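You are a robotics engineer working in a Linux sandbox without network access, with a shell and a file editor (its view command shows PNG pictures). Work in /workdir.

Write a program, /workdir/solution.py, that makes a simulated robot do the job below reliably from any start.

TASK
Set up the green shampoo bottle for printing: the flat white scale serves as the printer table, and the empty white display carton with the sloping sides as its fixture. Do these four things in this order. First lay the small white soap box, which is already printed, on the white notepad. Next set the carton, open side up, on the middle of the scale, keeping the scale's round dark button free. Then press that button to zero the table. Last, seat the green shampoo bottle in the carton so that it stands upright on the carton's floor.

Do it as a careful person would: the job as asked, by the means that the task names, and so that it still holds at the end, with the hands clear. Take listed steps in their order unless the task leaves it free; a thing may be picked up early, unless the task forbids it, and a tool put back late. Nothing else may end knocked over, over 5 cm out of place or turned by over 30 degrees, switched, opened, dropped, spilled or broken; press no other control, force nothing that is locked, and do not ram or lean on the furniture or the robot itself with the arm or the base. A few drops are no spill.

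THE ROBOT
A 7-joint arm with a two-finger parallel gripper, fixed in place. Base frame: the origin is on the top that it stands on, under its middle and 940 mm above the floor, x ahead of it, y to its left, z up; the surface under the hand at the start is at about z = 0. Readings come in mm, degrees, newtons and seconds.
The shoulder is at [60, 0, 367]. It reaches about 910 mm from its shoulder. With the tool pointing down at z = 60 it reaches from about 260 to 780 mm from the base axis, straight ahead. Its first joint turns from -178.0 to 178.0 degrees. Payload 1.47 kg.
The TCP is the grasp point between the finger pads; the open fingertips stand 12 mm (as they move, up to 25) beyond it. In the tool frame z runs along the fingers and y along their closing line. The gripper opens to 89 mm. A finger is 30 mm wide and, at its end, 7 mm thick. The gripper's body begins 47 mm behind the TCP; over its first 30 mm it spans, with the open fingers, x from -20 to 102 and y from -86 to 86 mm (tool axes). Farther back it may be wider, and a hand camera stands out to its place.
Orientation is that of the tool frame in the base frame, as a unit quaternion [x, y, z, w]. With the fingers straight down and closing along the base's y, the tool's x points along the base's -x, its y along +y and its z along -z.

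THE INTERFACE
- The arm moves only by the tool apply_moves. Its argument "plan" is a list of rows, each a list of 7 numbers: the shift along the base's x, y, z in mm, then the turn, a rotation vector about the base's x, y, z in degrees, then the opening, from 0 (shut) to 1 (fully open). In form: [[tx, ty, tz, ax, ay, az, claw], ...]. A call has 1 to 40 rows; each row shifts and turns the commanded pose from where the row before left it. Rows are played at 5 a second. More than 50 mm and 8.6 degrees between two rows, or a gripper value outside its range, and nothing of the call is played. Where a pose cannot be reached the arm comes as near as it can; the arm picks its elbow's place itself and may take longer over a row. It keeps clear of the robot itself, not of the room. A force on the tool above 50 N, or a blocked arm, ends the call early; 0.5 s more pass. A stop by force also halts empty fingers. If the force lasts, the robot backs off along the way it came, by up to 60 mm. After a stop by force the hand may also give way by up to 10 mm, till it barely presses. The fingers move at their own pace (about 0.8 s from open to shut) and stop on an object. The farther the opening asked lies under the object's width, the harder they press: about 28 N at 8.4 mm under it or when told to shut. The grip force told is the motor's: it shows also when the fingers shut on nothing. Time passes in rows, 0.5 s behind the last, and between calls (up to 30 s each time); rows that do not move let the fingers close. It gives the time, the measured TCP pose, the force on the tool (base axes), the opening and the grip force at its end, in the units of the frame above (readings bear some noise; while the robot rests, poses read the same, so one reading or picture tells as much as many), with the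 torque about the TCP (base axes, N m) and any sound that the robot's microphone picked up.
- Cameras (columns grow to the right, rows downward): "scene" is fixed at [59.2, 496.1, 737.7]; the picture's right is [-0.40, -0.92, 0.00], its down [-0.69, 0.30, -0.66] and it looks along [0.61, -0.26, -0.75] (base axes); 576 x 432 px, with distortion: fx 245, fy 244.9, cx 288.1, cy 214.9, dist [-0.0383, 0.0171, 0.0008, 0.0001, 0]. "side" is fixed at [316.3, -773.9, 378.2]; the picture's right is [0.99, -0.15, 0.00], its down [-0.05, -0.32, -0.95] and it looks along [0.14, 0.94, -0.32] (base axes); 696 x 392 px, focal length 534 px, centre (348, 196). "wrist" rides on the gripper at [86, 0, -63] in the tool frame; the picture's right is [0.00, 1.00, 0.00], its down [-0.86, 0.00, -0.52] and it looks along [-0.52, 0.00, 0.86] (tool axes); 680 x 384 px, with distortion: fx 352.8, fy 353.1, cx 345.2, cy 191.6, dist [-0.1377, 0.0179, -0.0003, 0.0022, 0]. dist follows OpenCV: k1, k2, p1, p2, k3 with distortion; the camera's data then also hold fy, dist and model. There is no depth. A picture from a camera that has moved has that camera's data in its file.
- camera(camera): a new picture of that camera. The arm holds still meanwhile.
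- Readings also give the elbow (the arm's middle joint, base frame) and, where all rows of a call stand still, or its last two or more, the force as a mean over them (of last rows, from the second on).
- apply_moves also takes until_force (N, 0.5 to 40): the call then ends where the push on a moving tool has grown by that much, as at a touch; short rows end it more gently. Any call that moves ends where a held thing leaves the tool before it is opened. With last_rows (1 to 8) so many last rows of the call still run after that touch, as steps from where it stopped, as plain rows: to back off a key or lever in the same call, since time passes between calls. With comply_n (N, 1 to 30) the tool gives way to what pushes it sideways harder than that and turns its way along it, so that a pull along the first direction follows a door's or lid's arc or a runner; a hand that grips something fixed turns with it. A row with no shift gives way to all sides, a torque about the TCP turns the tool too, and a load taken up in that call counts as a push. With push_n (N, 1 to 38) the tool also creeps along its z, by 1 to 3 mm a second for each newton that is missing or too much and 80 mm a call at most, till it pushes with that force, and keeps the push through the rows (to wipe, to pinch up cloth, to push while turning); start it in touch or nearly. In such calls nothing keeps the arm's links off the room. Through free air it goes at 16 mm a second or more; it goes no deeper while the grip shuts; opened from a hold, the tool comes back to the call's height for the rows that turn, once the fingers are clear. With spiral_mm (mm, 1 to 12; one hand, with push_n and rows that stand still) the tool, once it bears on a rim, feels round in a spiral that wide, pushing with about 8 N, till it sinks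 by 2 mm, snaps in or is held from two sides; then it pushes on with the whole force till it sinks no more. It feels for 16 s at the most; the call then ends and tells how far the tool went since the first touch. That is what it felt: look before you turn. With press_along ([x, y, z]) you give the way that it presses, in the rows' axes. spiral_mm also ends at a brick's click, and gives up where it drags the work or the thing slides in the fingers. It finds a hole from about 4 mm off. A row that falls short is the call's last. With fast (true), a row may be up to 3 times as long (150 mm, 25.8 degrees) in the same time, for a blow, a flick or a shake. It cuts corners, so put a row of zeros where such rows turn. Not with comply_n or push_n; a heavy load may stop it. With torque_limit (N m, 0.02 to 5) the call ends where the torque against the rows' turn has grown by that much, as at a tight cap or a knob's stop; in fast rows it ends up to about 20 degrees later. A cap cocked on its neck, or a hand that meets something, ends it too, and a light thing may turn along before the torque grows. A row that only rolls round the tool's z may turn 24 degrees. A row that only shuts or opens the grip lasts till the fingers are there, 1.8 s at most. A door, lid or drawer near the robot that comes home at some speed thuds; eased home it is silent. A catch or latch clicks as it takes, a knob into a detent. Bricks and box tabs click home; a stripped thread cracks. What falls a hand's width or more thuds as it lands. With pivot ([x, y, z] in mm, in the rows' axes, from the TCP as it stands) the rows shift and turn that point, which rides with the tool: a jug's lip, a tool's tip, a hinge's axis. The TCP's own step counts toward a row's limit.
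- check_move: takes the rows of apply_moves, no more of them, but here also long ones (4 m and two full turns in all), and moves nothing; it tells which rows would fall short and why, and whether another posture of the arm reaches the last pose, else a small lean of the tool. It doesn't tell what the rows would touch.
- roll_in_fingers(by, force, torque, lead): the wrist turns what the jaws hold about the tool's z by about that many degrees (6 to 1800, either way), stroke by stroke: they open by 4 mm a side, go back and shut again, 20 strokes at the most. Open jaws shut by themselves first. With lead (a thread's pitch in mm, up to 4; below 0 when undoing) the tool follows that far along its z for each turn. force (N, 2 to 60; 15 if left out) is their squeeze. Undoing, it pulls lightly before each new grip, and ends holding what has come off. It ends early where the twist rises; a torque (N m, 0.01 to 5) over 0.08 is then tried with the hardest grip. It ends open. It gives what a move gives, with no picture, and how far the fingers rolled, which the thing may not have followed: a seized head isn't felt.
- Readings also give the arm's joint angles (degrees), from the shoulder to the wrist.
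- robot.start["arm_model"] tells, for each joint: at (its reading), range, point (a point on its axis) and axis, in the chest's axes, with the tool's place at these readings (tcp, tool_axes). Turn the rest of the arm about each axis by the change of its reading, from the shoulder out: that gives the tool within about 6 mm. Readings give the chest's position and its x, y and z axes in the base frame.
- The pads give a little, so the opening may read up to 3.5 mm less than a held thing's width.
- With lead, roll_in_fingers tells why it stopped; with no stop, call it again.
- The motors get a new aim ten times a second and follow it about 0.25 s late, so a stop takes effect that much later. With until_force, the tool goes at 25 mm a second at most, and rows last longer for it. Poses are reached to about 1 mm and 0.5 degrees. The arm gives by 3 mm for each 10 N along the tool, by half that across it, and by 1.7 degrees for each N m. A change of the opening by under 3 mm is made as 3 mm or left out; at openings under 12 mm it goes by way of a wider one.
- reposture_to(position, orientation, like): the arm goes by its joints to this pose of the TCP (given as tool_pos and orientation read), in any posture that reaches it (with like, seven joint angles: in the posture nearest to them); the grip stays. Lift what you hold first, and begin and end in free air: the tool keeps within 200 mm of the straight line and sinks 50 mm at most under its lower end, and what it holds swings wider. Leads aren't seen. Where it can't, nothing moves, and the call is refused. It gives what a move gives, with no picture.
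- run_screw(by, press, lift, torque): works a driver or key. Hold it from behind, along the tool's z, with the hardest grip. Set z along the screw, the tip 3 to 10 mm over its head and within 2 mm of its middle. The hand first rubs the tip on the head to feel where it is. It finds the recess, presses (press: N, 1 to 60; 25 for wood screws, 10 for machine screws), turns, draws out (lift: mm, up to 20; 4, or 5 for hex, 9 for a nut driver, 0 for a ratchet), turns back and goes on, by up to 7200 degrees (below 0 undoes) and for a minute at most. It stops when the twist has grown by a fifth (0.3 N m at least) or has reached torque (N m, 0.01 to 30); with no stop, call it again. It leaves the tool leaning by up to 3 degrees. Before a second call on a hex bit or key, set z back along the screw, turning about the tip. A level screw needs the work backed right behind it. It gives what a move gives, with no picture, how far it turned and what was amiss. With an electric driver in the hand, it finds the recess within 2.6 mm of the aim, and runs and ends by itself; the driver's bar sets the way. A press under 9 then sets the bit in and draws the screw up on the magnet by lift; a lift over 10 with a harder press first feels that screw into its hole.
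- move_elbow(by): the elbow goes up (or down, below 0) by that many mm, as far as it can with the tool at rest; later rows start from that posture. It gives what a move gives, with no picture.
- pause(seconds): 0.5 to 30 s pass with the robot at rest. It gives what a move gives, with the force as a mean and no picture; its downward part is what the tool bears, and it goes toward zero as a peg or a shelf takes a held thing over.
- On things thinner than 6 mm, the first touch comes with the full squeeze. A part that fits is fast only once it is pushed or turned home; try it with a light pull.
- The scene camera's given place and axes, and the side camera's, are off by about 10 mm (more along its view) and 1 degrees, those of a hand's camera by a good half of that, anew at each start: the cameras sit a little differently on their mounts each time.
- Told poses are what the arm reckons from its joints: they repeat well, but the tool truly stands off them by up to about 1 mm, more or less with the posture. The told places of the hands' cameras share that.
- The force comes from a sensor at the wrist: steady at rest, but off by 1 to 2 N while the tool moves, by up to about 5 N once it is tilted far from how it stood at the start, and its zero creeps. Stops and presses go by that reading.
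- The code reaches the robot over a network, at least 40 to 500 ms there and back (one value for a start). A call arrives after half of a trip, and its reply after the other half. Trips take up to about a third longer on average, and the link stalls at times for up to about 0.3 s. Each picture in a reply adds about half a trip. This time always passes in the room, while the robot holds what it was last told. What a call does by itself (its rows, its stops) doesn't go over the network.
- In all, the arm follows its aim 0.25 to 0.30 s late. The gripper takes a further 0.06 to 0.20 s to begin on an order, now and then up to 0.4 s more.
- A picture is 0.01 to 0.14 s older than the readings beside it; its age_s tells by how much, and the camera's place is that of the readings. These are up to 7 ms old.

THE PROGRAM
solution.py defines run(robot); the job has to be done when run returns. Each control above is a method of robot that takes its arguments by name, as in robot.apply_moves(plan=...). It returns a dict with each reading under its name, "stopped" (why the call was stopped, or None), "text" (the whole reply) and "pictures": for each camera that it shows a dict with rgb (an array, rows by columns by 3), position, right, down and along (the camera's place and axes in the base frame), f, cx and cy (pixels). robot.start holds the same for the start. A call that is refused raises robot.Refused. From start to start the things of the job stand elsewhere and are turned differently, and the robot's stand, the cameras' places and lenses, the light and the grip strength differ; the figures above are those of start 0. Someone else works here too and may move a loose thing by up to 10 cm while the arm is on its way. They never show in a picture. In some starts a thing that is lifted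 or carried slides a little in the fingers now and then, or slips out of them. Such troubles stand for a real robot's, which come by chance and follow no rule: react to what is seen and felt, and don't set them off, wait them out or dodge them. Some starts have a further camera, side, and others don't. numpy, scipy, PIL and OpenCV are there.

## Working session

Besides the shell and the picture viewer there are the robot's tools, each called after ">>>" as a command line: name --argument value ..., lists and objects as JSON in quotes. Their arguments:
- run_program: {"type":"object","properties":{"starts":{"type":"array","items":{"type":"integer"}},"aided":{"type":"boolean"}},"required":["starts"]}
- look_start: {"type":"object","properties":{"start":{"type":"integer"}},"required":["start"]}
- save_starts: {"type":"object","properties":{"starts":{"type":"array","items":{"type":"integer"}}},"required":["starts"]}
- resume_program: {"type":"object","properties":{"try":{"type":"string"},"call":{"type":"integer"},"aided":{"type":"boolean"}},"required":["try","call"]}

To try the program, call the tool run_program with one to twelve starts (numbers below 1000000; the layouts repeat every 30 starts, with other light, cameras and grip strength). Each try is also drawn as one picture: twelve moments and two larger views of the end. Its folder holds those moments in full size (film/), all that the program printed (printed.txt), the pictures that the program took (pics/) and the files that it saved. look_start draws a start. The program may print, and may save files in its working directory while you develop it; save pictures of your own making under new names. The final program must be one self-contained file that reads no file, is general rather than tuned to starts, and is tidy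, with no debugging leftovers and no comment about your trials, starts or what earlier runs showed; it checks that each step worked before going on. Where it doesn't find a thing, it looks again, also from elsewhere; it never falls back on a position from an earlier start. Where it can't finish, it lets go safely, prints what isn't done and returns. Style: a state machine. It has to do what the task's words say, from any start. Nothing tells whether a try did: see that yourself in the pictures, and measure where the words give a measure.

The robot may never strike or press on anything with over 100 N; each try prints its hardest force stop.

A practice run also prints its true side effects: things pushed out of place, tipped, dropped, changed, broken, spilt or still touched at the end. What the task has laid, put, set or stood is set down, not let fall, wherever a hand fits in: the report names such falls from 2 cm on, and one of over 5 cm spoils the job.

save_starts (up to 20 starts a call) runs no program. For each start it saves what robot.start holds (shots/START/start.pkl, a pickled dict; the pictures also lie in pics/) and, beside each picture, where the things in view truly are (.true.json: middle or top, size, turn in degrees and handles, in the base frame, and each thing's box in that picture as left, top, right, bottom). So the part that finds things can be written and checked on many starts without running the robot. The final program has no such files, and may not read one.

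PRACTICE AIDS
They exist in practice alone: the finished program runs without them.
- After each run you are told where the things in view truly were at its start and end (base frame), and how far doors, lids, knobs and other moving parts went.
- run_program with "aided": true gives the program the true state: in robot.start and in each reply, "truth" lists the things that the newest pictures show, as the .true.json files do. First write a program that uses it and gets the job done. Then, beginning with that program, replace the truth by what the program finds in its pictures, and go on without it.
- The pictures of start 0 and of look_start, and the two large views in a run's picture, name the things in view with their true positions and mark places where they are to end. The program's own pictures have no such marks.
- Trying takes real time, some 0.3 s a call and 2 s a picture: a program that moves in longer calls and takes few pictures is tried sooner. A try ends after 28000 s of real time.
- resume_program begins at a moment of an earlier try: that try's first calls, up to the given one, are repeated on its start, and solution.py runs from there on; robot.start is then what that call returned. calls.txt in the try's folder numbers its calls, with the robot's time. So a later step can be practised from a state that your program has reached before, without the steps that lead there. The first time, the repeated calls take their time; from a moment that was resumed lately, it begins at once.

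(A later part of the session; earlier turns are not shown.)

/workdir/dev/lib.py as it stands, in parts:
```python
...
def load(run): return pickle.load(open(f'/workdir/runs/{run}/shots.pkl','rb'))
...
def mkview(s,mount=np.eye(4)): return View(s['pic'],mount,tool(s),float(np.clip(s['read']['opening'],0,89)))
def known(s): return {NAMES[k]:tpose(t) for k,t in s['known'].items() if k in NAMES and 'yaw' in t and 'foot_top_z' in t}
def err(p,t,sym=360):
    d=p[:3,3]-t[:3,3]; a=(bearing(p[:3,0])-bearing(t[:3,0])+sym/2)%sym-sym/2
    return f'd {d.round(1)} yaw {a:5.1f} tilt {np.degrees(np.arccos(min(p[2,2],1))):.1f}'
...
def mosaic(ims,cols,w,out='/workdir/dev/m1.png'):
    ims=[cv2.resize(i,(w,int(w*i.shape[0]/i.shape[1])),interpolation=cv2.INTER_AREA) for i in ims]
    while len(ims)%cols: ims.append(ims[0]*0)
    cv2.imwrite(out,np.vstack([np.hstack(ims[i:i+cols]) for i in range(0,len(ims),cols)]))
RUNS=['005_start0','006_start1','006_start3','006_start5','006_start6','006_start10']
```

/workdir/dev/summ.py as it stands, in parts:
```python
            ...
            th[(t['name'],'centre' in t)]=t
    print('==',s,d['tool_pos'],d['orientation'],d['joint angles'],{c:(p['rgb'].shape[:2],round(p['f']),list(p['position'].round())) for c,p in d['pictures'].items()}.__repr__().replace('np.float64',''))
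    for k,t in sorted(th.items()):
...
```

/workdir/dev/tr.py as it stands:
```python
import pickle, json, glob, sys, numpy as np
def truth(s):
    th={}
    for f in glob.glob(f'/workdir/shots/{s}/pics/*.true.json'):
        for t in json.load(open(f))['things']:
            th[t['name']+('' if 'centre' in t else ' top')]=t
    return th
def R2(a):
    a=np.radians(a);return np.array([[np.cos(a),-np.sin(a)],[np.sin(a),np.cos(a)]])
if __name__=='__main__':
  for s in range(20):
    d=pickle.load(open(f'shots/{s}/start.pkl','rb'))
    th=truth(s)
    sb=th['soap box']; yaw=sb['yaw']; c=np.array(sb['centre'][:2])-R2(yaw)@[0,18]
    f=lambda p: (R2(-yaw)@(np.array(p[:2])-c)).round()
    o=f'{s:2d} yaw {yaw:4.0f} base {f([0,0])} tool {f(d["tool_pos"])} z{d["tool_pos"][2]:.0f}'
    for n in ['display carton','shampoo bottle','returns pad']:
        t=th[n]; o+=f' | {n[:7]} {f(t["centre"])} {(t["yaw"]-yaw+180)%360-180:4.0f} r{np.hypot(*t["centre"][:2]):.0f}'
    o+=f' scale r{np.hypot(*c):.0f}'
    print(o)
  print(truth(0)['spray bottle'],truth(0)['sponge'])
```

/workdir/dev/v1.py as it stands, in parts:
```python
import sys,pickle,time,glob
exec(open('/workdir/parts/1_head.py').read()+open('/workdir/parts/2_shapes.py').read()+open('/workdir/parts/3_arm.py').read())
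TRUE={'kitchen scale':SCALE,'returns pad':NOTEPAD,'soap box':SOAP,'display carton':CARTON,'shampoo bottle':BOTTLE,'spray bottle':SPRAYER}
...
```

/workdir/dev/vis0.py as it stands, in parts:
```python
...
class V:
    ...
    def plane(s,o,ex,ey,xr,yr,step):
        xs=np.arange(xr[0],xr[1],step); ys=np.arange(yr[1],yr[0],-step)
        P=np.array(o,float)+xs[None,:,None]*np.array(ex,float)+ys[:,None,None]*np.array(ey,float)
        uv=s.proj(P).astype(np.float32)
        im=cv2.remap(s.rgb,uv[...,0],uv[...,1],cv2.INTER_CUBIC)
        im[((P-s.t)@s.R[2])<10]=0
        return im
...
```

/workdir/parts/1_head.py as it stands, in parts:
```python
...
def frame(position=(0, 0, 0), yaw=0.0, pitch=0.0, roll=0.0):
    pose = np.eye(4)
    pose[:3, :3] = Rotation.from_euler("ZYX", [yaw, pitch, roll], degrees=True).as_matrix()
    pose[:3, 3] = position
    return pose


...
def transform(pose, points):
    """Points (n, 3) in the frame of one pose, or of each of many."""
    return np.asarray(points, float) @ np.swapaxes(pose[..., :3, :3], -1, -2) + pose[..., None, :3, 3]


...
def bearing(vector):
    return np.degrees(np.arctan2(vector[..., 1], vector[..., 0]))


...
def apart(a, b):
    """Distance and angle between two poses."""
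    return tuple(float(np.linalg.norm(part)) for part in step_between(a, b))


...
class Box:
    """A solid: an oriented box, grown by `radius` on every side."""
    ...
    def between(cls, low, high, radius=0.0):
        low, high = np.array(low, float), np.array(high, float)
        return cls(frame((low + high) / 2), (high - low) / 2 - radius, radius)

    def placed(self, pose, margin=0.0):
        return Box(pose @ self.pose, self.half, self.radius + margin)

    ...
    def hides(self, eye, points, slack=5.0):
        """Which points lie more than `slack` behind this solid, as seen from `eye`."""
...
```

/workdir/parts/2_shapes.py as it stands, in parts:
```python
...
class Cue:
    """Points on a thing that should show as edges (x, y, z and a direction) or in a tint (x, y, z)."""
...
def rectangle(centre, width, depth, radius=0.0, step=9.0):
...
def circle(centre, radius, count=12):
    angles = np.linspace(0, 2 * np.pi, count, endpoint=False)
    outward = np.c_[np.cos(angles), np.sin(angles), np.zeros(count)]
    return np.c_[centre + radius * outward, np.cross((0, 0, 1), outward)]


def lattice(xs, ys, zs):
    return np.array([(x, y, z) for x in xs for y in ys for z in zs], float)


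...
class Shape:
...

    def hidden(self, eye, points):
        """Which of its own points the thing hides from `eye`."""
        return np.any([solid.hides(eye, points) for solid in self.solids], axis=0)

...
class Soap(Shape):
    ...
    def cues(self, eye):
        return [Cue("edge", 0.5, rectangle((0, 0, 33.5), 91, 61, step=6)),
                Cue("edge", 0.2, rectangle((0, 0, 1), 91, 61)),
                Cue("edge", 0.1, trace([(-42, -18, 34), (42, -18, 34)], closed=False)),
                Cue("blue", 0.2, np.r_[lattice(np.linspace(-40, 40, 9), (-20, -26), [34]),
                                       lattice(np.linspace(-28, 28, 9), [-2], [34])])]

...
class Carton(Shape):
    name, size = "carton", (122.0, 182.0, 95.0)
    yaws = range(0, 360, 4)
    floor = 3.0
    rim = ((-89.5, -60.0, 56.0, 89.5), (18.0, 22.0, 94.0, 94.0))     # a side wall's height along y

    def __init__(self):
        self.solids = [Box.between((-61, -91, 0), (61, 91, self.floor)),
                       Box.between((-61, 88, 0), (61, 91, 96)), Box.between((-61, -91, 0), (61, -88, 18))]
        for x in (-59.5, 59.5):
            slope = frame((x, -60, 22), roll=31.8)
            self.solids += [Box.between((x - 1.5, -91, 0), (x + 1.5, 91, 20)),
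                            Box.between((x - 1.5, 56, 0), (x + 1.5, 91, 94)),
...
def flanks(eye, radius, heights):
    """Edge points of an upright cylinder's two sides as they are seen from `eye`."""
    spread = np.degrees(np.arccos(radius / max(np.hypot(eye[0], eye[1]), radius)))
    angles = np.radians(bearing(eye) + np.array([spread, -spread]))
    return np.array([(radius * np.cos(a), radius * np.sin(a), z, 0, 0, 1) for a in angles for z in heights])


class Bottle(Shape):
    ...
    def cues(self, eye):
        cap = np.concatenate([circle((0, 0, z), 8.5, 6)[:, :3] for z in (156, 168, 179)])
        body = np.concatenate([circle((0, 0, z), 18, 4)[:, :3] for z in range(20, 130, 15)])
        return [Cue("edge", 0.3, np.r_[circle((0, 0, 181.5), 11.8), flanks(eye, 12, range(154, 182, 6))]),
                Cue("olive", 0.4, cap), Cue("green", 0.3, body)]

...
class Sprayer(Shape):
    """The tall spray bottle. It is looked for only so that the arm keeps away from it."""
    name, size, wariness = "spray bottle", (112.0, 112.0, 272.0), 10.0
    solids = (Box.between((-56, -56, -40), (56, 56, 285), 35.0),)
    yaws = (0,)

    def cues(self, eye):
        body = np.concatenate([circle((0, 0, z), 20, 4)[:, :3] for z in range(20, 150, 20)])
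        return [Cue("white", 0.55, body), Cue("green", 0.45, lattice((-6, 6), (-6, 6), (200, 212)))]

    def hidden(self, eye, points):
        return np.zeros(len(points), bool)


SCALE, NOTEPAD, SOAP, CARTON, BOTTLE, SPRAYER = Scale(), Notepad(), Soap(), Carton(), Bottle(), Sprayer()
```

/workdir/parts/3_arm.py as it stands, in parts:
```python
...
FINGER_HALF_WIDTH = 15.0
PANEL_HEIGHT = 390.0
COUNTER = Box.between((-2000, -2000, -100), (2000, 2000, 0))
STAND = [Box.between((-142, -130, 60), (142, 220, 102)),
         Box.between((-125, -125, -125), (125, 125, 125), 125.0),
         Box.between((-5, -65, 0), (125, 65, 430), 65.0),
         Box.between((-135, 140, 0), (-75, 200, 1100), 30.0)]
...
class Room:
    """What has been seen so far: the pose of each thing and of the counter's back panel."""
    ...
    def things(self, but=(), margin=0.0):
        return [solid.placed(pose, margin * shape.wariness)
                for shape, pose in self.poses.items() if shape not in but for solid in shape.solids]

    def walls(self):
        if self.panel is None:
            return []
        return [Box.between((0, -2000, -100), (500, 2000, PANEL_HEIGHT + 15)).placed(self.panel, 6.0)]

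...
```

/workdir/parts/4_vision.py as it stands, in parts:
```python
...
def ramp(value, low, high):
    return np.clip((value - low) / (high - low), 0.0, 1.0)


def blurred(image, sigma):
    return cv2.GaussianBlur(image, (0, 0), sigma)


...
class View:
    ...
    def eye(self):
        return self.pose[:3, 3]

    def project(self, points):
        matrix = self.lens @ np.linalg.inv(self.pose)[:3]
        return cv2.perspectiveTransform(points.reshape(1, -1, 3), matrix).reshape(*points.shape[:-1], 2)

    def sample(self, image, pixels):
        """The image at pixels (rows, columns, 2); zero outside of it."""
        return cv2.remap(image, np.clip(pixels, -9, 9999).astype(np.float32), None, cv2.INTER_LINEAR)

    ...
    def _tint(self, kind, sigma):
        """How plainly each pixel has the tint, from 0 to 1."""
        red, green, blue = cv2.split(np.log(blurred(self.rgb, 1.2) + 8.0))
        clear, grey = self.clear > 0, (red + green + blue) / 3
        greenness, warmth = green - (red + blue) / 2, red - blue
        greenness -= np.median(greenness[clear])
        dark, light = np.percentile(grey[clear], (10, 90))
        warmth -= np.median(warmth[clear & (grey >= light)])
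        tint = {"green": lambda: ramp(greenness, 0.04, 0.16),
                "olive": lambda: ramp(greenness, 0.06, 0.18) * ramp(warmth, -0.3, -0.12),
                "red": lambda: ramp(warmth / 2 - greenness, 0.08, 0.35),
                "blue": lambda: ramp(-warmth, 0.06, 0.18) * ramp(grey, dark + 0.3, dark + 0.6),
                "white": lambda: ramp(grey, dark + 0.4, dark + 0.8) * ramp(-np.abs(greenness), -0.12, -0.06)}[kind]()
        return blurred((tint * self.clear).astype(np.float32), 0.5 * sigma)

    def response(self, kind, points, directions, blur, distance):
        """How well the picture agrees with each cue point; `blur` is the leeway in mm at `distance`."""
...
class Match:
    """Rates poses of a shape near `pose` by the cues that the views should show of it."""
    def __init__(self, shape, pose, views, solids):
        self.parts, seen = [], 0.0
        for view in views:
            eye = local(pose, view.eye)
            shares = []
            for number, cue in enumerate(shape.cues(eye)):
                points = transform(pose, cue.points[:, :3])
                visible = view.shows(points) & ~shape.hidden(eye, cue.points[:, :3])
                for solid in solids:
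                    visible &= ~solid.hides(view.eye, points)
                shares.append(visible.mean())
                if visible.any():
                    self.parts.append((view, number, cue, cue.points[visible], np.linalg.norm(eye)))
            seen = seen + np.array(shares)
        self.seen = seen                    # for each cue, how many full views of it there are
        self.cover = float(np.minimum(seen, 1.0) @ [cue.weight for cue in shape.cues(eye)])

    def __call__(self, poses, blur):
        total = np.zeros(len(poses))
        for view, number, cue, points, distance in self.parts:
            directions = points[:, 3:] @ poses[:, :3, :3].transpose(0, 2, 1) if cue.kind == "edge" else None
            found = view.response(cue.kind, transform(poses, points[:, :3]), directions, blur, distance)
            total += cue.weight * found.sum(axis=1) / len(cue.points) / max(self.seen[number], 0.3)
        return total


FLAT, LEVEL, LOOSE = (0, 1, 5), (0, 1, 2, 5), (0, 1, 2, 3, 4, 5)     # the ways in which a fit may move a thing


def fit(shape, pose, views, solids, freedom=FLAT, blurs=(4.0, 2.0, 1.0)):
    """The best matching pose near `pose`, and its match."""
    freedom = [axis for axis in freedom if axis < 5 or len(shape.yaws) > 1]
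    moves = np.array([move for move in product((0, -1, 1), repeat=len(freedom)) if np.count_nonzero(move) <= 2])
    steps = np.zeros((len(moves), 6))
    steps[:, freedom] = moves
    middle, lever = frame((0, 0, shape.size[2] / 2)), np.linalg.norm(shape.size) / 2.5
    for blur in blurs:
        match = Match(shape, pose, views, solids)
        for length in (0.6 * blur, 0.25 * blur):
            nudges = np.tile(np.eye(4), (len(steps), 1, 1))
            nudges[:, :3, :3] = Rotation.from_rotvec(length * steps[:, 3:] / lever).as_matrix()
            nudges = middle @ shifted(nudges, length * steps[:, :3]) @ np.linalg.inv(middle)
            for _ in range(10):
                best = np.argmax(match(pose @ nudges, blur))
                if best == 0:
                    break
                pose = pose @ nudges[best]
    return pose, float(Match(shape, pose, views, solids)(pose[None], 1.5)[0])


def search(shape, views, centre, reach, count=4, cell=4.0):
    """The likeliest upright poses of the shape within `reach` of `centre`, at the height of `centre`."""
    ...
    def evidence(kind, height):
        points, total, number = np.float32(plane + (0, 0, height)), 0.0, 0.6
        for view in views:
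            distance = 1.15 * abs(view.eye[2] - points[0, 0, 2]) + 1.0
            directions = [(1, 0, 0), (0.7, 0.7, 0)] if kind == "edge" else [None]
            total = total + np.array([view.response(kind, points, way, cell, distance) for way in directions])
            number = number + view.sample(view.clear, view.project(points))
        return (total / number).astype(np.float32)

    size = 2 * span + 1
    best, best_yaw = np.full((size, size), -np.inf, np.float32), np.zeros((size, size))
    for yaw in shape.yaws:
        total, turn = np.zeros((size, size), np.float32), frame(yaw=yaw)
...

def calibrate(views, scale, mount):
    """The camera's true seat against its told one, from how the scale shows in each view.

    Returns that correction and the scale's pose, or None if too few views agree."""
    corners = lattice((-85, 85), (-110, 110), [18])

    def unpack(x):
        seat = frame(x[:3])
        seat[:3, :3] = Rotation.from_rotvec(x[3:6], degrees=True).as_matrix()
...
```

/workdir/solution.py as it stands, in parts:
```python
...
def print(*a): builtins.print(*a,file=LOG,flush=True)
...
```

View /workdir/dev/m1.png

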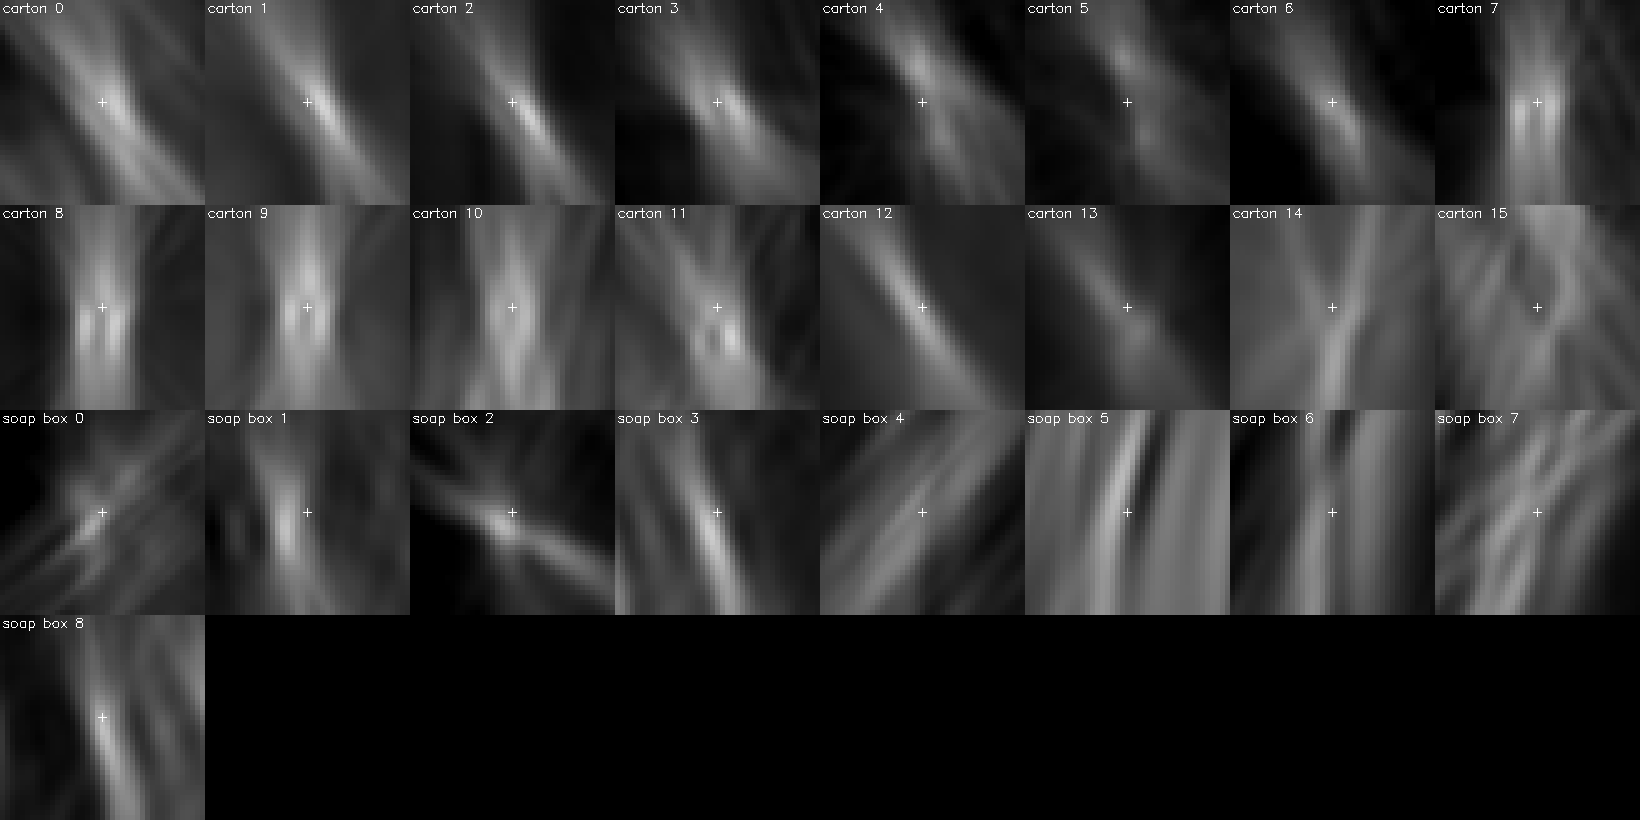

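```bash
cd /workdir; python - <<'EOF'
s=open('parts/2_shapes.py').read()
s=s.replace('rectangle((0, 0, 33.5), 91, 61, step=6)','rectangle((0, 0, 32.5), 90, 59.5, step=6)').replace('rectangle((0, 0, 1), 91, 61)','rectangle((0, 0, 1), 90, 59.5)')
s=s.replace('(18.0, 22.0, 94.0, 94.0))','(16.5, 22.0, 93.5, 94.5))')
s=s.replace('''        return [Cue("edge", 0.3, np.r_[circle((0, 0, 181.5), 11.8), flanks(eye, 12, range(154, 182, 6))]),
                Cue("olive", 0.4, cap), Cue("green", 0.3, body)]''','''        return [Cue("edge", 0.5, np.r_[circle((0, 0, 181.5), 11.8, 16), flanks(eye, 12, range(154, 182, 6))]),
                Cue("olive", 0.3, cap), Cue("green", 0.2, body)]''')
a=s.index('    name, size, wariness = "spray bottle"'); b=s.index('    def hidden',a)
s=s[:a]+'''    name, size, wariness = "spray bottle", (111.0, 58.0, 270.0), 14.0
    solids = (Box.between((-43, -30, -20), (43, 30, 200), 24.0), Box.between((-72, -20, 180), (72, 20, 274), 12.0))
    yaws = range(0, 360, 12)
    convincing = 0.6

    def cues(self, eye):
        return [Cue("white", 0.3, lattice((-28, 0, 28), (-10, 10), (20, 60, 100, 124))),
                Cue("white", 0.15, lattice((-45, -25, -5, 15), (-5, 5), [258])),
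                Cue("deep green", 0.4, lattice((-6, 6), (-6, 6), (198, 208))),
                Cue("deep green", 0.15, lattice((-66, -62), (-3, 3), [254]))]

'''+s[b:]
open('parts/2_shapes.py','w').write(s)
s=open('parts/4_vision.py').read()
s=s.replace('''                "olive":''','''                "deep green": lambda: ramp(greenness, 0.15, 0.3) * ramp(warmth, -0.45, -0.25),
                "olive":''')
s=s.replace('''        self.cover = float(np.minimum(seen, 1.0) @ [cue.weight for cue in shape.cues(eye)])
''','''        weights = [cue.weight for cue in shape.cues(eye)]
        self.cover = float(np.minimum(seen, 1.0) @ weights)
        self.full = max(float(np.minimum(seen / 0.3, 1.0) @ weights), 0.75)
''').replace("        return total\n\n\nFLAT","        return total / self.full\n\n\nFLAT").replace("blurs=(4.0, 2.0, 1.0)","blurs=(4.0, 2.0)").replace("(pose[None], 1.5)","(pose[None], 1.8)")
s=s.replace('''def calibrate(''','''def find_panel(views, base):
    """The counter's back panel, from its foot line and its top edge: a pose with x into the panel."""
    along = np.linspace(-700, 700, 36)

    def support(headings, distances, blur):
        poses = np.array([frame(base, heading) @ frame((distance, 0, 0)) for heading in headings for distance in distances])
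        lines = []
        for depth, height in ((0, 0), (0, PANEL_HEIGHT), (20, PANEL_HEIGHT)):
            points = np.float32(transform(poses, lattice([depth], along, [height])))
            found = [view.response("edge", points, poses[:, None, :3, 1], blur, view.eye[2] - height + 100) for view in views]
            lines.append(np.maximum(np.sum(found, axis=(0, 2)), 0.0))
        rating = np.sqrt(lines[0] * (lines[1] + lines[2]) / 2)
        return poses[np.argmax(rating)], rating.max()

    pose, _ = support(np.arange(-120, 121, 1.5), np.arange(300, 950, 8), 7.0)
    heading, distance = bearing(pose[:3, 0]), np.linalg.norm(pose[:3, 3] - base)
    pose, rating = support(heading + np.arange(-2, 2.1, 0.25), distance + np.arange(-14, 15, 2), 2.5)
    print('panel rating',rating)
    return pose if rating > 10.0 else None


def calibrate(''')
open('parts/4_vision.py','w').write(s)
s=open('parts/3_arm.py').read().replace("PANEL_HEIGHT = 390.0","PANEL_HEIGHT = 383.0").replace("PANEL_HEIGHT + 15)).placed(self.panel, 6.0)","PANEL_HEIGHT + 10)).placed(self.panel, 5.0)")
open('parts/3_arm.py','w').write(s)
EOF
cat > dev/v5.py <<'EOF'
exec(open('/workdir/dev/lib.py').read())
mounts=pickle.load(open('/workdir/dev/mounts.pkl','rb'))
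ims=[]
for run in RUNS:
    sh=load(run); K=known(sh[10]); print(run)
    views=[mkview(s,mounts[run]) for s in sh if s['tag'] in ('A','B')]
    t0=time.time(); P=find_panel(views,np.array([60.,0,0])); q=np.linalg.inv(K[SCALE])@P; print('  panel',round(time.time()-t0,1),bearing(q[:3,0]).round(2),(q[:3,3]@q[:3,0]).round(1))
    for shape,centre,reach in ((SPRAYER,(400,0,0),750),(BOTTLE,(400,0,0),750),(CARTON,(400,0,0),750)):
        t0=time.time(); c=search(shape,views,np.array(centre,float),reach); t1=time.time()
        r=sorted([fit(shape,p,views,STAND) for p in c],key=lambda x:-x[1])
        print(f'  {shape.name:15s} {t1-t0:.1f}+{time.time()-t1:.1f}s',err(r[0][0],K[shape]),np.array([x[1] for x in r]),'dist',[int(apart(x[0],K[shape])[0]) for x in r],'seen',Match(shape,r[0][0],views,STAND).seen)
    row=[]
    for tag in ('placed','hover button','pressed','final'):
        s=[x for x in sh if x['tag']==tag]
        if not s: row.append(np.zeros((120,300,3),np.uint8)); continue
        v=mkview(s[0],mounts[run]); room=Room(); room.poses=known(s[0]); S,_=fit(SCALE,K[SCALE],[v],room.things(but=(SCALE,)))
        P=transform(S,lattice(np.arange(-37.5,37.5,.25),np.arange(15,-15,-.25),[0])+SCALE.display).reshape(300,120,3).transpose(1,0,2)
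        row.append(np.clip(v.sample(v.rgb,v.project(np.ascontiguousarray(P))),0,255).astype(np.uint8)[...,::-1])
    ims.append(np.hstack(row))
cv2.imwrite('/workdir/dev/m1.png',np.vstack(ims))
EOF
python dev/v5.py
```

```text
005_start0
panel rating 20.875952
  panel 5.3 90.0 416.6
  spray bottle    2.6+1.3s d [11.2  7.1  0. ] yaw  -5.3 tilt 0.0 [0.89 0.72 0.61 0.54] dist [13, 38, 928, 861] seen [3.   2.25 3.   3.  ]
  shampoo bottle  3.8+2.2s d [0.6 2.  0. ] yaw  46.0 tilt 0.0 [0.81 0.33 0.29 0.25] dist [2, 960, 541, 560] seen [3.   3.   3.56]
  carton          9.9+1.2s d [ 0.4 -0.9  0. ] yaw  -0.6 tilt 0.0 [0.55 0.35 0.29 0.26] dist [1, 830, 269, 469] seen [4.96 3.66]
006_start1
panel rating 25.076836
  panel 4.0 90.0 415.9
  spray bottle    1.9+1.0s d [9.2 5.2 0. ] yaw  -2.2 tilt 0.0 [0.88 0.78 0.71 0.67] dist [10, 1224, 1207, 41] seen [3.29 2.75 3.   3.  ]
  shampoo bottle  3.3+1.9s d [ 1.5 -1.1  0. ] yaw  22.0 tilt 0.0 [0.84 0.46 0.25 0.24] dist [1, 1137, 743, 718] seen [3. 3. 3.]
  carton          9.0+1.1s d [3.5 0.5 0. ] yaw   0.4 tilt 0.0 [0.57 0.38 0.3  0.24] dist [3, 950, 228, 225] seen [5.17 3.74]
006_start3
panel rating 17.372498
  panel 4.1 90.0 416.0
  spray bottle    1.9+1.1s d [3.8 1.1 0. ] yaw  50.4 tilt 0.0 [0.8  0.68 0.51 0.49] dist [3, 42, 230, 269] seen [4.42 2.   2.   2.  ]
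  shampoo bottle  2.6+1.4s d [ 2.  -0.1  0. ] yaw -23.0 tilt 0.0 [0.85 0.4  0.23 0.22] dist [2, 530, 438, 458] seen [2.62 2.83 3.97]
  carton          7.5+0.9s d [2.7 0.7 0. ] yaw  -0.6 tilt 0.0 [0.58 0.29 0.29 0.22] dist [2, 336, 164, 195] seen [5.13 3.84]
006_start5
panel rating 22.066774
  panel 4.0 89.5 417.4
  spray bottle    2.1+0.9s d [ 6.4 -1.5  0. ] yaw   5.0 tilt 0.0 [0.83 0.7  0.64 0.54] dist [6, 44, 105, 252] seen [2.46 2.   2.   1.75]
  shampoo bottle  3.5+1.7s d [ 0.9 -1.9  0. ] yaw -64.0 tilt 0.0 [0.84 0.25 0.24 0.21] dist [2, 782, 313, 350] seen [2.81 2.94 3.56]
  carton          9.1+1.1s d [ 1.7 -2.9  0. ] yaw   0.4 tilt 0.0 [0.64 0.34 0.31 0.29] dist [3, 259, 972, 275] seen [5.03 3.14]
006_start6
panel rating 26.933716
  panel 4.5 90.0 414.6
  spray bottle    2.3+1.4s d [ 1.9 12.9  0. ] yaw   7.4 tilt 0.0 [0.75 0.71 0.63 0.6 ] dist [13, 537, 555, 792] seen [5.83 4.62 6.   4.5 ]
  shampoo bottle  3.7+1.4s d [-1.  2.  0.] yaw -130.0 tilt 0.0 [0.83 0.44 0.43 0.41] dist [2, 823, 833, 786] seen [3. 3. 4.]
  carton          10.6+1.1s d [ 0.6 -0.5  0. ] yaw   0.3 tilt 0.0 [0.62 0.39 0.35 0.3 ] dist [0, 212, 204, 331] seen [4.23 2.86]
006_start10
panel rating 13.859298
  panel 4.4 90.0 418.0
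  spray bottle    2.1+1.2s d [15.5 -6.6  0. ] yaw -76.2 tilt 0.0 [0.96 0.5  0.45 0.45] dist [16, 293, 782, 808] seen [2.67 0.   0.75 1.  ]
  shampoo bottle  3.4+1.5s d [-0.4 -3.   0. ] yaw -112.0 tilt 0.0 [0.78 0.45 0.25 0.21] dist [3, 721, 683, 546] seen [2.04 2.11 3.  ]
  carton          9.6+1.2s d [ 1.2 -0.2  0. ] yaw  -0.5 tilt 0.0 [0.53 0.31 0.29 0.27] dist [1, 606, 600, 593] seen [3.53 3.38]
```

View /workdir/dev/m1.png

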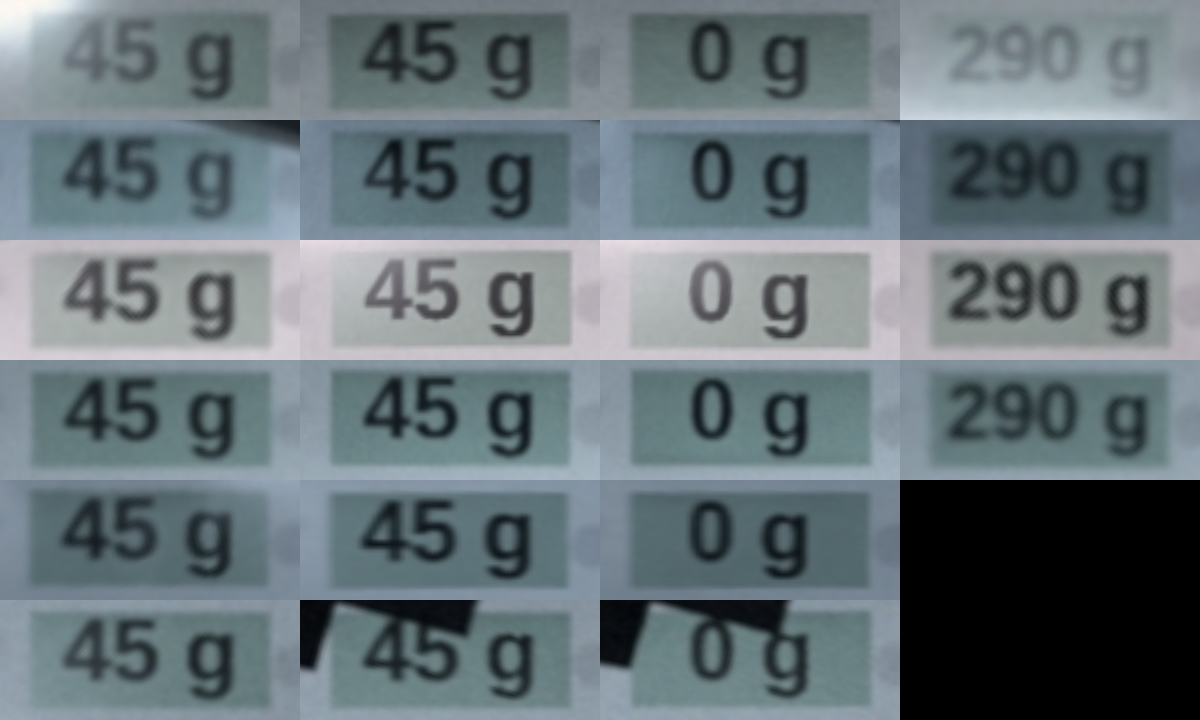

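```bash
cd /workdir; cat > dev/v9.py <<'EOF'
exec(open('/workdir/dev/lib.py').read())
mounts=pickle.load(open('/workdir/dev/mounts.pkl','rb'))
zs=[2,20,60,100,130,160,190,205,220,240,255,268]; g=np.arange(-100,100,1.)
acc=np.zeros((len(zs),200,200,3)); n=np.zeros((len(zs),200,200,1))+1e-3; E=np.zeros((len(zs),200,200,2))
for run in RUNS:
    for s in load(run):
        K=known(s)
        if SPRAYER not in K or 'spray bottle' not in [t['name'] for t in s['truth']]: continue
        v=mkview(s,mounts[run]); T=K[SPRAYER]
        for k,z in enumerate(zs):
            P=transform(T,lattice(g,g[::-1],[z])).reshape(200,200,3).transpose(1,0,2).copy(); u=v.project(P); c=v.sample(v.clear,u)[...,None]
            acc[k]+=v.sample(v.rgb,u)*c/v.rgb.mean()*70; n[k]+=c
            E[k,...,0]+=v.response('edge',P,T[:3,0],1.5,500); E[k,...,1]+=v.response('edge',P,T[:3,0]+T[:3,1],1.5,500)
ims=[]
for k,z in enumerate(zs):
    a=np.clip(acc[k]/n[k]*1.3,0,255).astype(np.uint8)[...,::-1].copy(); e=np.clip(np.linalg.norm(E[k],axis=2,keepdims=True)/(n[k]+3)*700,0,255).astype(np.uint8).repeat(3,2)
    im=cv2.resize(np.vstack([a,e]),None,fx=1.5,fy=1.5); cv2.putText(im,str(z),(3,14),0,.5,(0,255,255)); 
    for y in (150,450):
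        for x in range(0,300,30): cv2.circle(im,(x,y),1,(0,0,255)); cv2.circle(im,(150,y-150+x),1,(0,0,255))
    ims.append(im)
mosaic(ims,6,300)
EOF
python dev/v9.py
```

```text
(no output)
```

View /workdir/dev/m1.png

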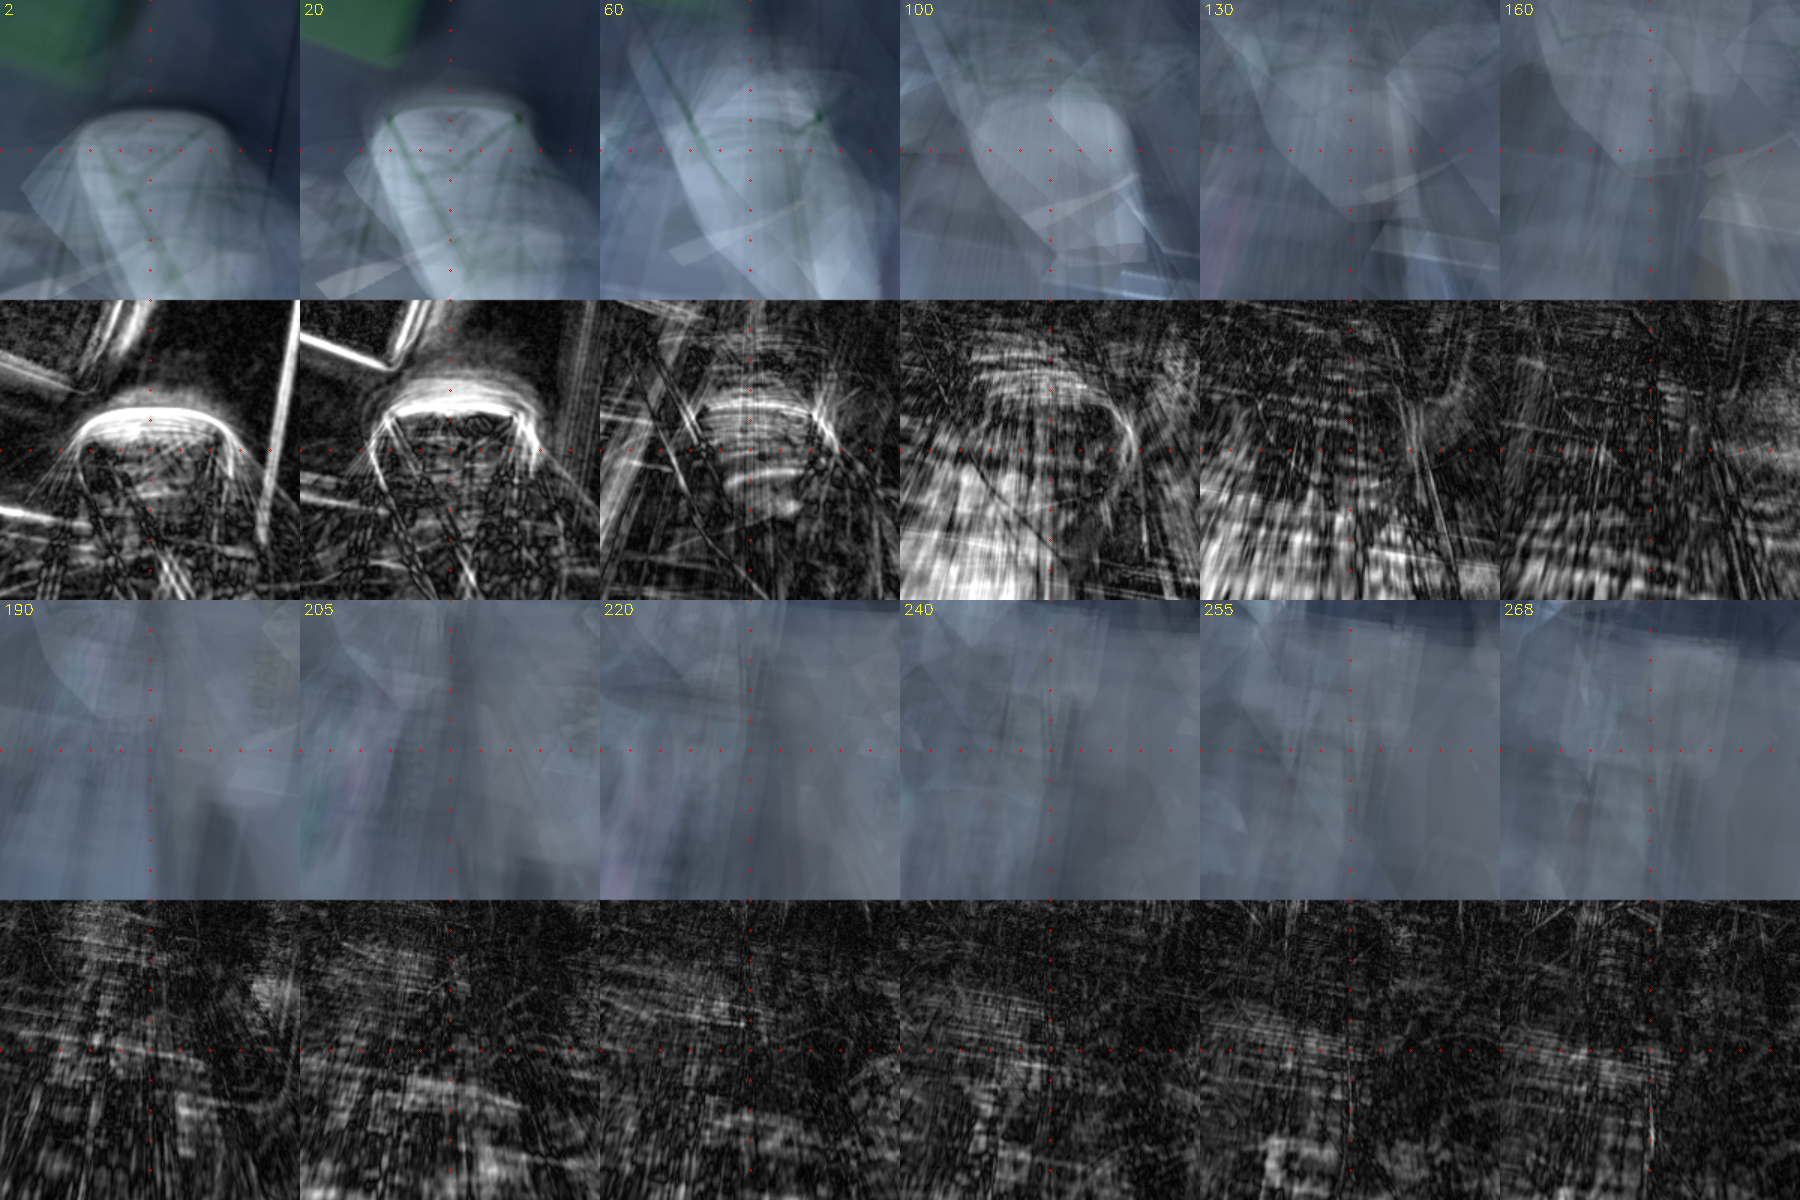

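```bash
cd /workdir; python - <<'EOF'
s=open('parts/2_shapes.py').read()
a=s.index('    solids = (Box.between((-43, -30'); b=s.index('SCALE, NOTEPAD, SOAP')
s=s[:a]+'''    solids = (Box.between((-56, -30, -20), (56, 30, 200), 24.0), Box.between((-72, -20, 180), (72, 20, 274), 12.0))
    yaws = range(0, 360, 10)
    convincing = 0.55

    def cues(self, eye):
        return [Cue("edge", 0.25, rectangle((0, 0, 3), 104, 56, 24)),
                Cue("dark", 0.15, rectangle((0, 0, 0), 130, 80, 36, step=20)[:, :3]),
                Cue("white", 0.25, np.r_[lattice((-40, 0, 40), (-14, 14), (24, 64, 104)),
                                         lattice((-45, -25, -5, 15), (-5, 5), [258])]),
                Cue("deep green", 0.35, np.r_[lattice((-8, 8), (-8, 8), (198, 208)), lattice([-64], (-3, 3), [254])])]

    def hidden(self, eye, points):
        return (points[:, 2] < 10) & self.solids[0].hides(eye, points, 15.0)


'''+s[b:]
open('parts/2_shapes.py','w').write(s)
s=open('parts/4_vision.py').read()
s=s.replace('''                "white":''','''                "dark": lambda: ramp(-grey, -dark - 1.0, -dark - 0.6),
                "white":''')
s=s.replace('''        for view in views:
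            distance = 1.15 * abs(view.eye[2] - points[0, 0, 2]) + 1.0
            directions = [(1, 0, 0), (0.7, 0.7, 0)] if kind == "edge" else [None]
            total = total + np.array([view.response(kind, points, way, cell, distance) for way in directions])
            number = number + view.sample(view.clear, view.project(points))
''','''        directions = [(1, 0, 0), (0.7, 0.7, 0)] if kind == "edge" else [None]
        total, number = np.zeros((len(directions), *plane.shape[:2])), 0.6
        for view in views:
            above = view.eye[2] - centre[2] - height
            if above > 40:
                total += [view.response(kind, points, way, cell, 1.15 * above) for way in directions]
                number = number + view.sample(view.clear, view.project(points))
''').replace("points, total, number = np.float32(plane + (0, 0, height)), 0.0, 0.6","points = np.float32(plane + (0, 0, height))")
open('parts/4_vision.py','w').write(s)
EOF
cat > dev/v5.py <<'EOF'
exec(open('/workdir/dev/lib.py').read())
mounts=pickle.load(open('/workdir/dev/mounts.pkl','rb'))
def zero_match(view,scale):
    xs,ys=np.meshgrid(np.arange(-28,28.1,.5),np.arange(-9,9.6,.5))
    points=transform(scale,np.dstack([xs,ys,0*xs])+SCALE.display)
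    ink=-view.sample(view.rgb,view.project(points)).mean(axis=2)
    strokes=np.minimum.reduce([4*np.abs(np.hypot((xs+9.7)/3.9,(ys-2)/6.3)-1),4*np.abs(np.hypot((xs-8.3)/3.8,(ys-.5)/4.8)-1),np.hypot(xs-12.3,np.maximum(np.abs(ys+.5)-5.5,0)),np.hypot(np.maximum(np.abs(xs-8.5)-2.5,0),ys+8)])
    drawn=np.float32(np.exp(-(strokes/1.6)**2))
    ink,drawn=(i-blurred(i,8) for i in (ink,drawn))
    return cv2.matchTemplate(ink,drawn[2:-2,3:-3],cv2.TM_CCOEFF_NORMED).max()
for run in RUNS:
    sh=load(run); K=known(sh[10]); print(run)
    views=[mkview(s,mounts[run]) for s in sh if s['tag'] in ('A','B')]
    for shape,centre,reach in ((SPRAYER,(400,0,0),750),):
        t0=time.time(); c=search(shape,views,np.array(centre,float),reach); t1=time.time()
        r=sorted([fit(shape,p,views,STAND) for p in c],key=lambda x:-x[1])
        print(f'  {shape.name:15s} {t1-t0:.1f}+{time.time()-t1:.1f}s',err(r[0][0],K[shape]),np.array([x[1] for x in r]),'dist',[int(apart(x[0],K[shape])[0]) for x in r],'seen',Match(shape,r[0][0],views,STAND).seen)
    o=[]
    for tag in ('scale','placed','hover button','pressed','final'):
        s=[x for x in sh if x['tag']==tag]
        if not s: continue
        v=mkview(s[0],mounts[run]); room=Room(); room.poses=known(s[0]); S,_=fit(SCALE,K[SCALE],[v],room.things(but=(SCALE,)))
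        o.append((tag,round(float(zero_match(v,S)),2)))
    print('  ',o)
EOF
python dev/v5.py
```

```text
005_start0
  spray bottle    3.8+2.4s d [3.8 2.5 0. ] yaw   2.4 tilt 0.0 [0.76 0.57 0.39 0.35] dist [4, 36, 257, 114] seen [1.77 2.35 2.85 3.  ]
   [('scale', -0.01), ('placed', 0.15), ('hover button', 0.17), ('pressed', 0.92), ('final', 0.12)]
006_start1
  spray bottle    3.3+2.3s d [4.7 0.1 0. ] yaw   1.8 tilt 0.0 [0.78 0.5  0.41 0.41] dist [4, 1212, 240, 56] seen [2.42 3.05 3.12 3.  ]
   [('scale', -0.01), ('placed', 0.16), ('hover button', 0.18), ('pressed', 0.91), ('final', 0.12)]
006_start3
  spray bottle    3.3+2.0s d [2.9 5.5 0. ] yaw  -3.1 tilt 0.0 [0.75 0.59 0.47 0.32] dist [6, 43, 43, 215] seen [2.92 3.5  3.77 2.  ]
   [('scale', -0.0), ('placed', 0.16), ('hover button', 0.16), ('pressed', 0.9), ('final', 0.15)]
006_start5
  spray bottle    2.6+1.3s d [ 3.2 -3.   0. ] yaw  -1.3 tilt 0.0 [0.74 0.56 0.49 0.46] dist [4, 45, 155, 257] seen [1.5  2.1  2.42 2.  ]
   [('scale', -0.03), ('placed', 0.17), ('hover button', 0.19), ('pressed', 0.91), ('final', 0.13)]
006_start6
  spray bottle    2.8+1.7s d [1.5 2.1 0. ] yaw  -3.7 tilt 0.0 [0.74 0.53 0.5  0.46] dist [2, 539, 260, 558] seen [2.12 3.1  5.27 5.6 ]
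   [('scale', -0.01), ('placed', 0.19), ('hover button', 0.16), ('pressed', 0.93)]
006_start10
  spray bottle    2.5+2.0s d [ 2.6 -1.8  0. ] yaw   4.9 tilt 0.0 [0.82 0.38 0.3  0.3 ] dist [3, 287, 253, 108] seen [1.38 1.95 2.   0.7 ]
   [('scale', -0.0), ('placed', 0.17), ('hover button', 0.13), ('pressed', 0.83)]
```

```bash
cd /workdir; python -c "
import sys; sys.path.insert(0,'dev')
from tr import *
th=truth(1); sb=th['soap box']; yaw=sb['yaw']; c=np.array(sb['centre'][:2])-R2(yaw)@[0,18]
f=lambda p: (R2(-yaw)@(np.array(p[:2])-c)).round()
seen={}
import glob
for s in range(20):
  th=truth(s); sb=th['soap box']; yaw=sb['yaw']; c=np.array(sb['centre'][:2])-R2(yaw)@[0,18]
  for k,t in th.items():
    if k not in seen and 'centre' in t: seen[k]=1; print(k,f(t['centre']),t['centre'][2],t.get('size'),t.get('foot_top_z'),t.get('top_z'),[tuple(f(q)) for q in t.get('corners',[])])
for s in range(20):
  d=pickle.load(open(f'shots/{s}/start.pkl','rb')); p=np.array(d['tool_pos']); print(s,p,np.hypot(p[0]-60,p[1]).round(),d['orientation'],d['joint angles'],np.round(d['pictures']['scene']['position']))
" | sed 's/np.float64//g' | cut -c1-220
```

```text
soap box [ 0. 18.] 35.0 [92.0, 62.0, 34.0] [18.0, 52.0] None []
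returns pad [-395.   10.] 3.0 [105.0, 148.0, 6.0] [0.0, 6.0] None []
display carton [-134.  287.] 48.0 [122.0, 182.0, 95.0] [0.0, 95.0] None []
kitchen scale tare button [ 55. -87.] 19.0 None None None []
shampoo bottle [-20. 338.] 91.0 [58.0, 45.0, 182.0] [0.0, 182.0] None []
kitchen scale [-0. -0.] 9.0 [170.0, 220.0, 18.0] [0.0, 18.0] None []
sponge [195. -36.] 16.0 None None 32.0 [((173.0), (14.0)), ((158.0), (-75.0)), ((217.0), (-85.0)), ((232.0), (4.0))]
spray bottle trigger [297.  14.] 225.0 None None None []
spray bottle [291.  50.] 135.0 [111.0, 58.0, 270.0] [0.0, 270.0] None []
black cloth mask pack [-409.  236.] 27.0 [190.0, 180.0, 22.0] [-5.0, 59.0] None []
kids mask pack [-373.  256.] 6.0 [140.0, 190.0, 12.0] [0.0, 12.0] None []
pink and green mask pack [-405.  280.] 22.0 [125.0, 248.0, 19.0] [12.0, 31.0] None []
purple and pink mask pack [-704.  184.] 23.0 [125.0, 250.0, 19.0] [-1.0, 47.0] None []
0 [ 398.8 -284.9  233.9] 443.0 [-0.001, 1.0, 0.001, 0.0] [-29.4, 2.2, -10.7, 130.9, 0.7, 47.0, 139.3] [ 59. 496. 738.]
1 [461.8 -29.8 288.6] 403.0 [0.0, 1.0, 0.0, 0.0] [74.3, -35.1, -70.1, 132.2, -36.3, 66.1, -155.3] [ 219. -490.  738.]
2 [126.3 353.  303.9] 359.0 [0.0, 1.0, 0.0, 0.0] [72.5, -20.1, 6.4, 140.8, 2.5, 59.1, -102.8] [ 397. -488.  580.]
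3 [246.5 369.5 272.6] 414.0 [0.0, 1.0, 0.0, 0.0] [57.1, -6.7, 6.0, 133.8, 0.9, 52.9, -117.5] [  47. -639.  740.]
4 [ 345.2 -242.5  305.6] 374.0 [0.0, 1.0, 0.0, 0.001] [-47.7, -17.1, 6.9, 138.0, 2.4, 58.9, 137.7] [ 54. 491. 737.]
5 [ 478.1 -206.8  330.6] 466.0 [-0.001, 1.0, 0.0, 0.0] [-28.5, -0.6, 2.2, 117.1, 0.0, 63.6, 153.6] [  56. -494.  737.]
6 [409.5 134.2 266. ] 374.0 [-0.002, 1.0, 0.0, 0.001] [71.5, -20.8, -48.6, 141.4, -19.2, 54.2, -143.8] [ 50. 638. 580.]
7 [435.5 171.1 304.2] 413.0 [-0.001, 1.0, 0.0, 0.0] [73.6, -13.7, -46.5, 130.7, -11.6, 59.4, -146.2] [ 58. 493. 578.]
8 [ 359.7 -197.9  327.9] 359.0 [0.0, 1.0, 0.0, 0.0] [-54.6, -22.7, 19.1, 137.9, 8.1, 63.9, 139.5] [ 400. -641.  737.]
9 [311.1 223.3 291.9] 336.0 [0.0, 1.0, 0.0, 0.0] [43.9, -23.9, -2.2, 146.2, -1.0, 57.8, -137.4] [  58. -495.  738.]
10 [534.4   7.1 227.4] 474.0 [0.001, 1.0, 0.0, 0.0] [-73.1, 41.3, 83.3, 121.2, -47.4, 63.0, -145.5] [  58. -494.  569.]
11 [ 522.  -113.4  230.5] 476.0 [0.0, 1.0, 0.0, 0.0] [11.1, 9.0, -25.5, 123.9, 5.2, 48.0, 162.4] [  57. -490.  740.]
12 [453.5  94.2 339.5] 405.0 [0.0, 1.0, 0.0, 0.001] [94.8, -42.1, -65.7, 125.8, -38.7, 77.8, -134.2] [400. 491. 577.]
13 [346.1 360.7 264.3] 460.0 [0.0, 1.0, 0.0, 0.0] [45.8, 2.5, 5.9, 124.9, -0.3, 52.6, -128.1] [  48. -489.  739.]
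14 [214.5 292.7 238.3] 331.0 [0.002, 1.0, 0.001, 0.0] [55.7, -19.8, 6.5, 152.4, 3.0, 47.3, -120.0] [400. 494. 575.]
15 [ 467.1 -242.1  303.2] 474.0 [0.0, 1.0, 0.0, 0.0] [-65.8, 2.6, 35.6, 118.5, -1.8, 59.4, 150.6] [397. 637. 742.]
16 [441.4 139.1 329.4] 406.0 [-0.001, 1.0, 0.0, 0.0] [95.8, -33.8, -64.8, 127.5, -32.1, 71.4, -133.5] [ 218. -638.  740.]
17 [ 239.5 -462.2  278.5] 496.0 [-0.002, 1.0, -0.001, 0.001] [-66.9, 7.7, -2.0, 115.9, 0.4, 56.3, 110.7] [ 399. -642.  576.]
18 [265.5 325.3 252.8] 385.0 [-0.001, 1.0, -0.001, 0.0] [50.8, -10.4, 6.9, 141.1, 1.6, 49.3, -123.6] [ 228. -492.  579.]
19 [413.9 324.6 282.3] 480.0 [-0.001, 1.0, 0.0, 0.0] [35.9, 4.7, 6.8, 119.0, -0.7, 56.3, -137.1] [ 403. -488.  580.]
```

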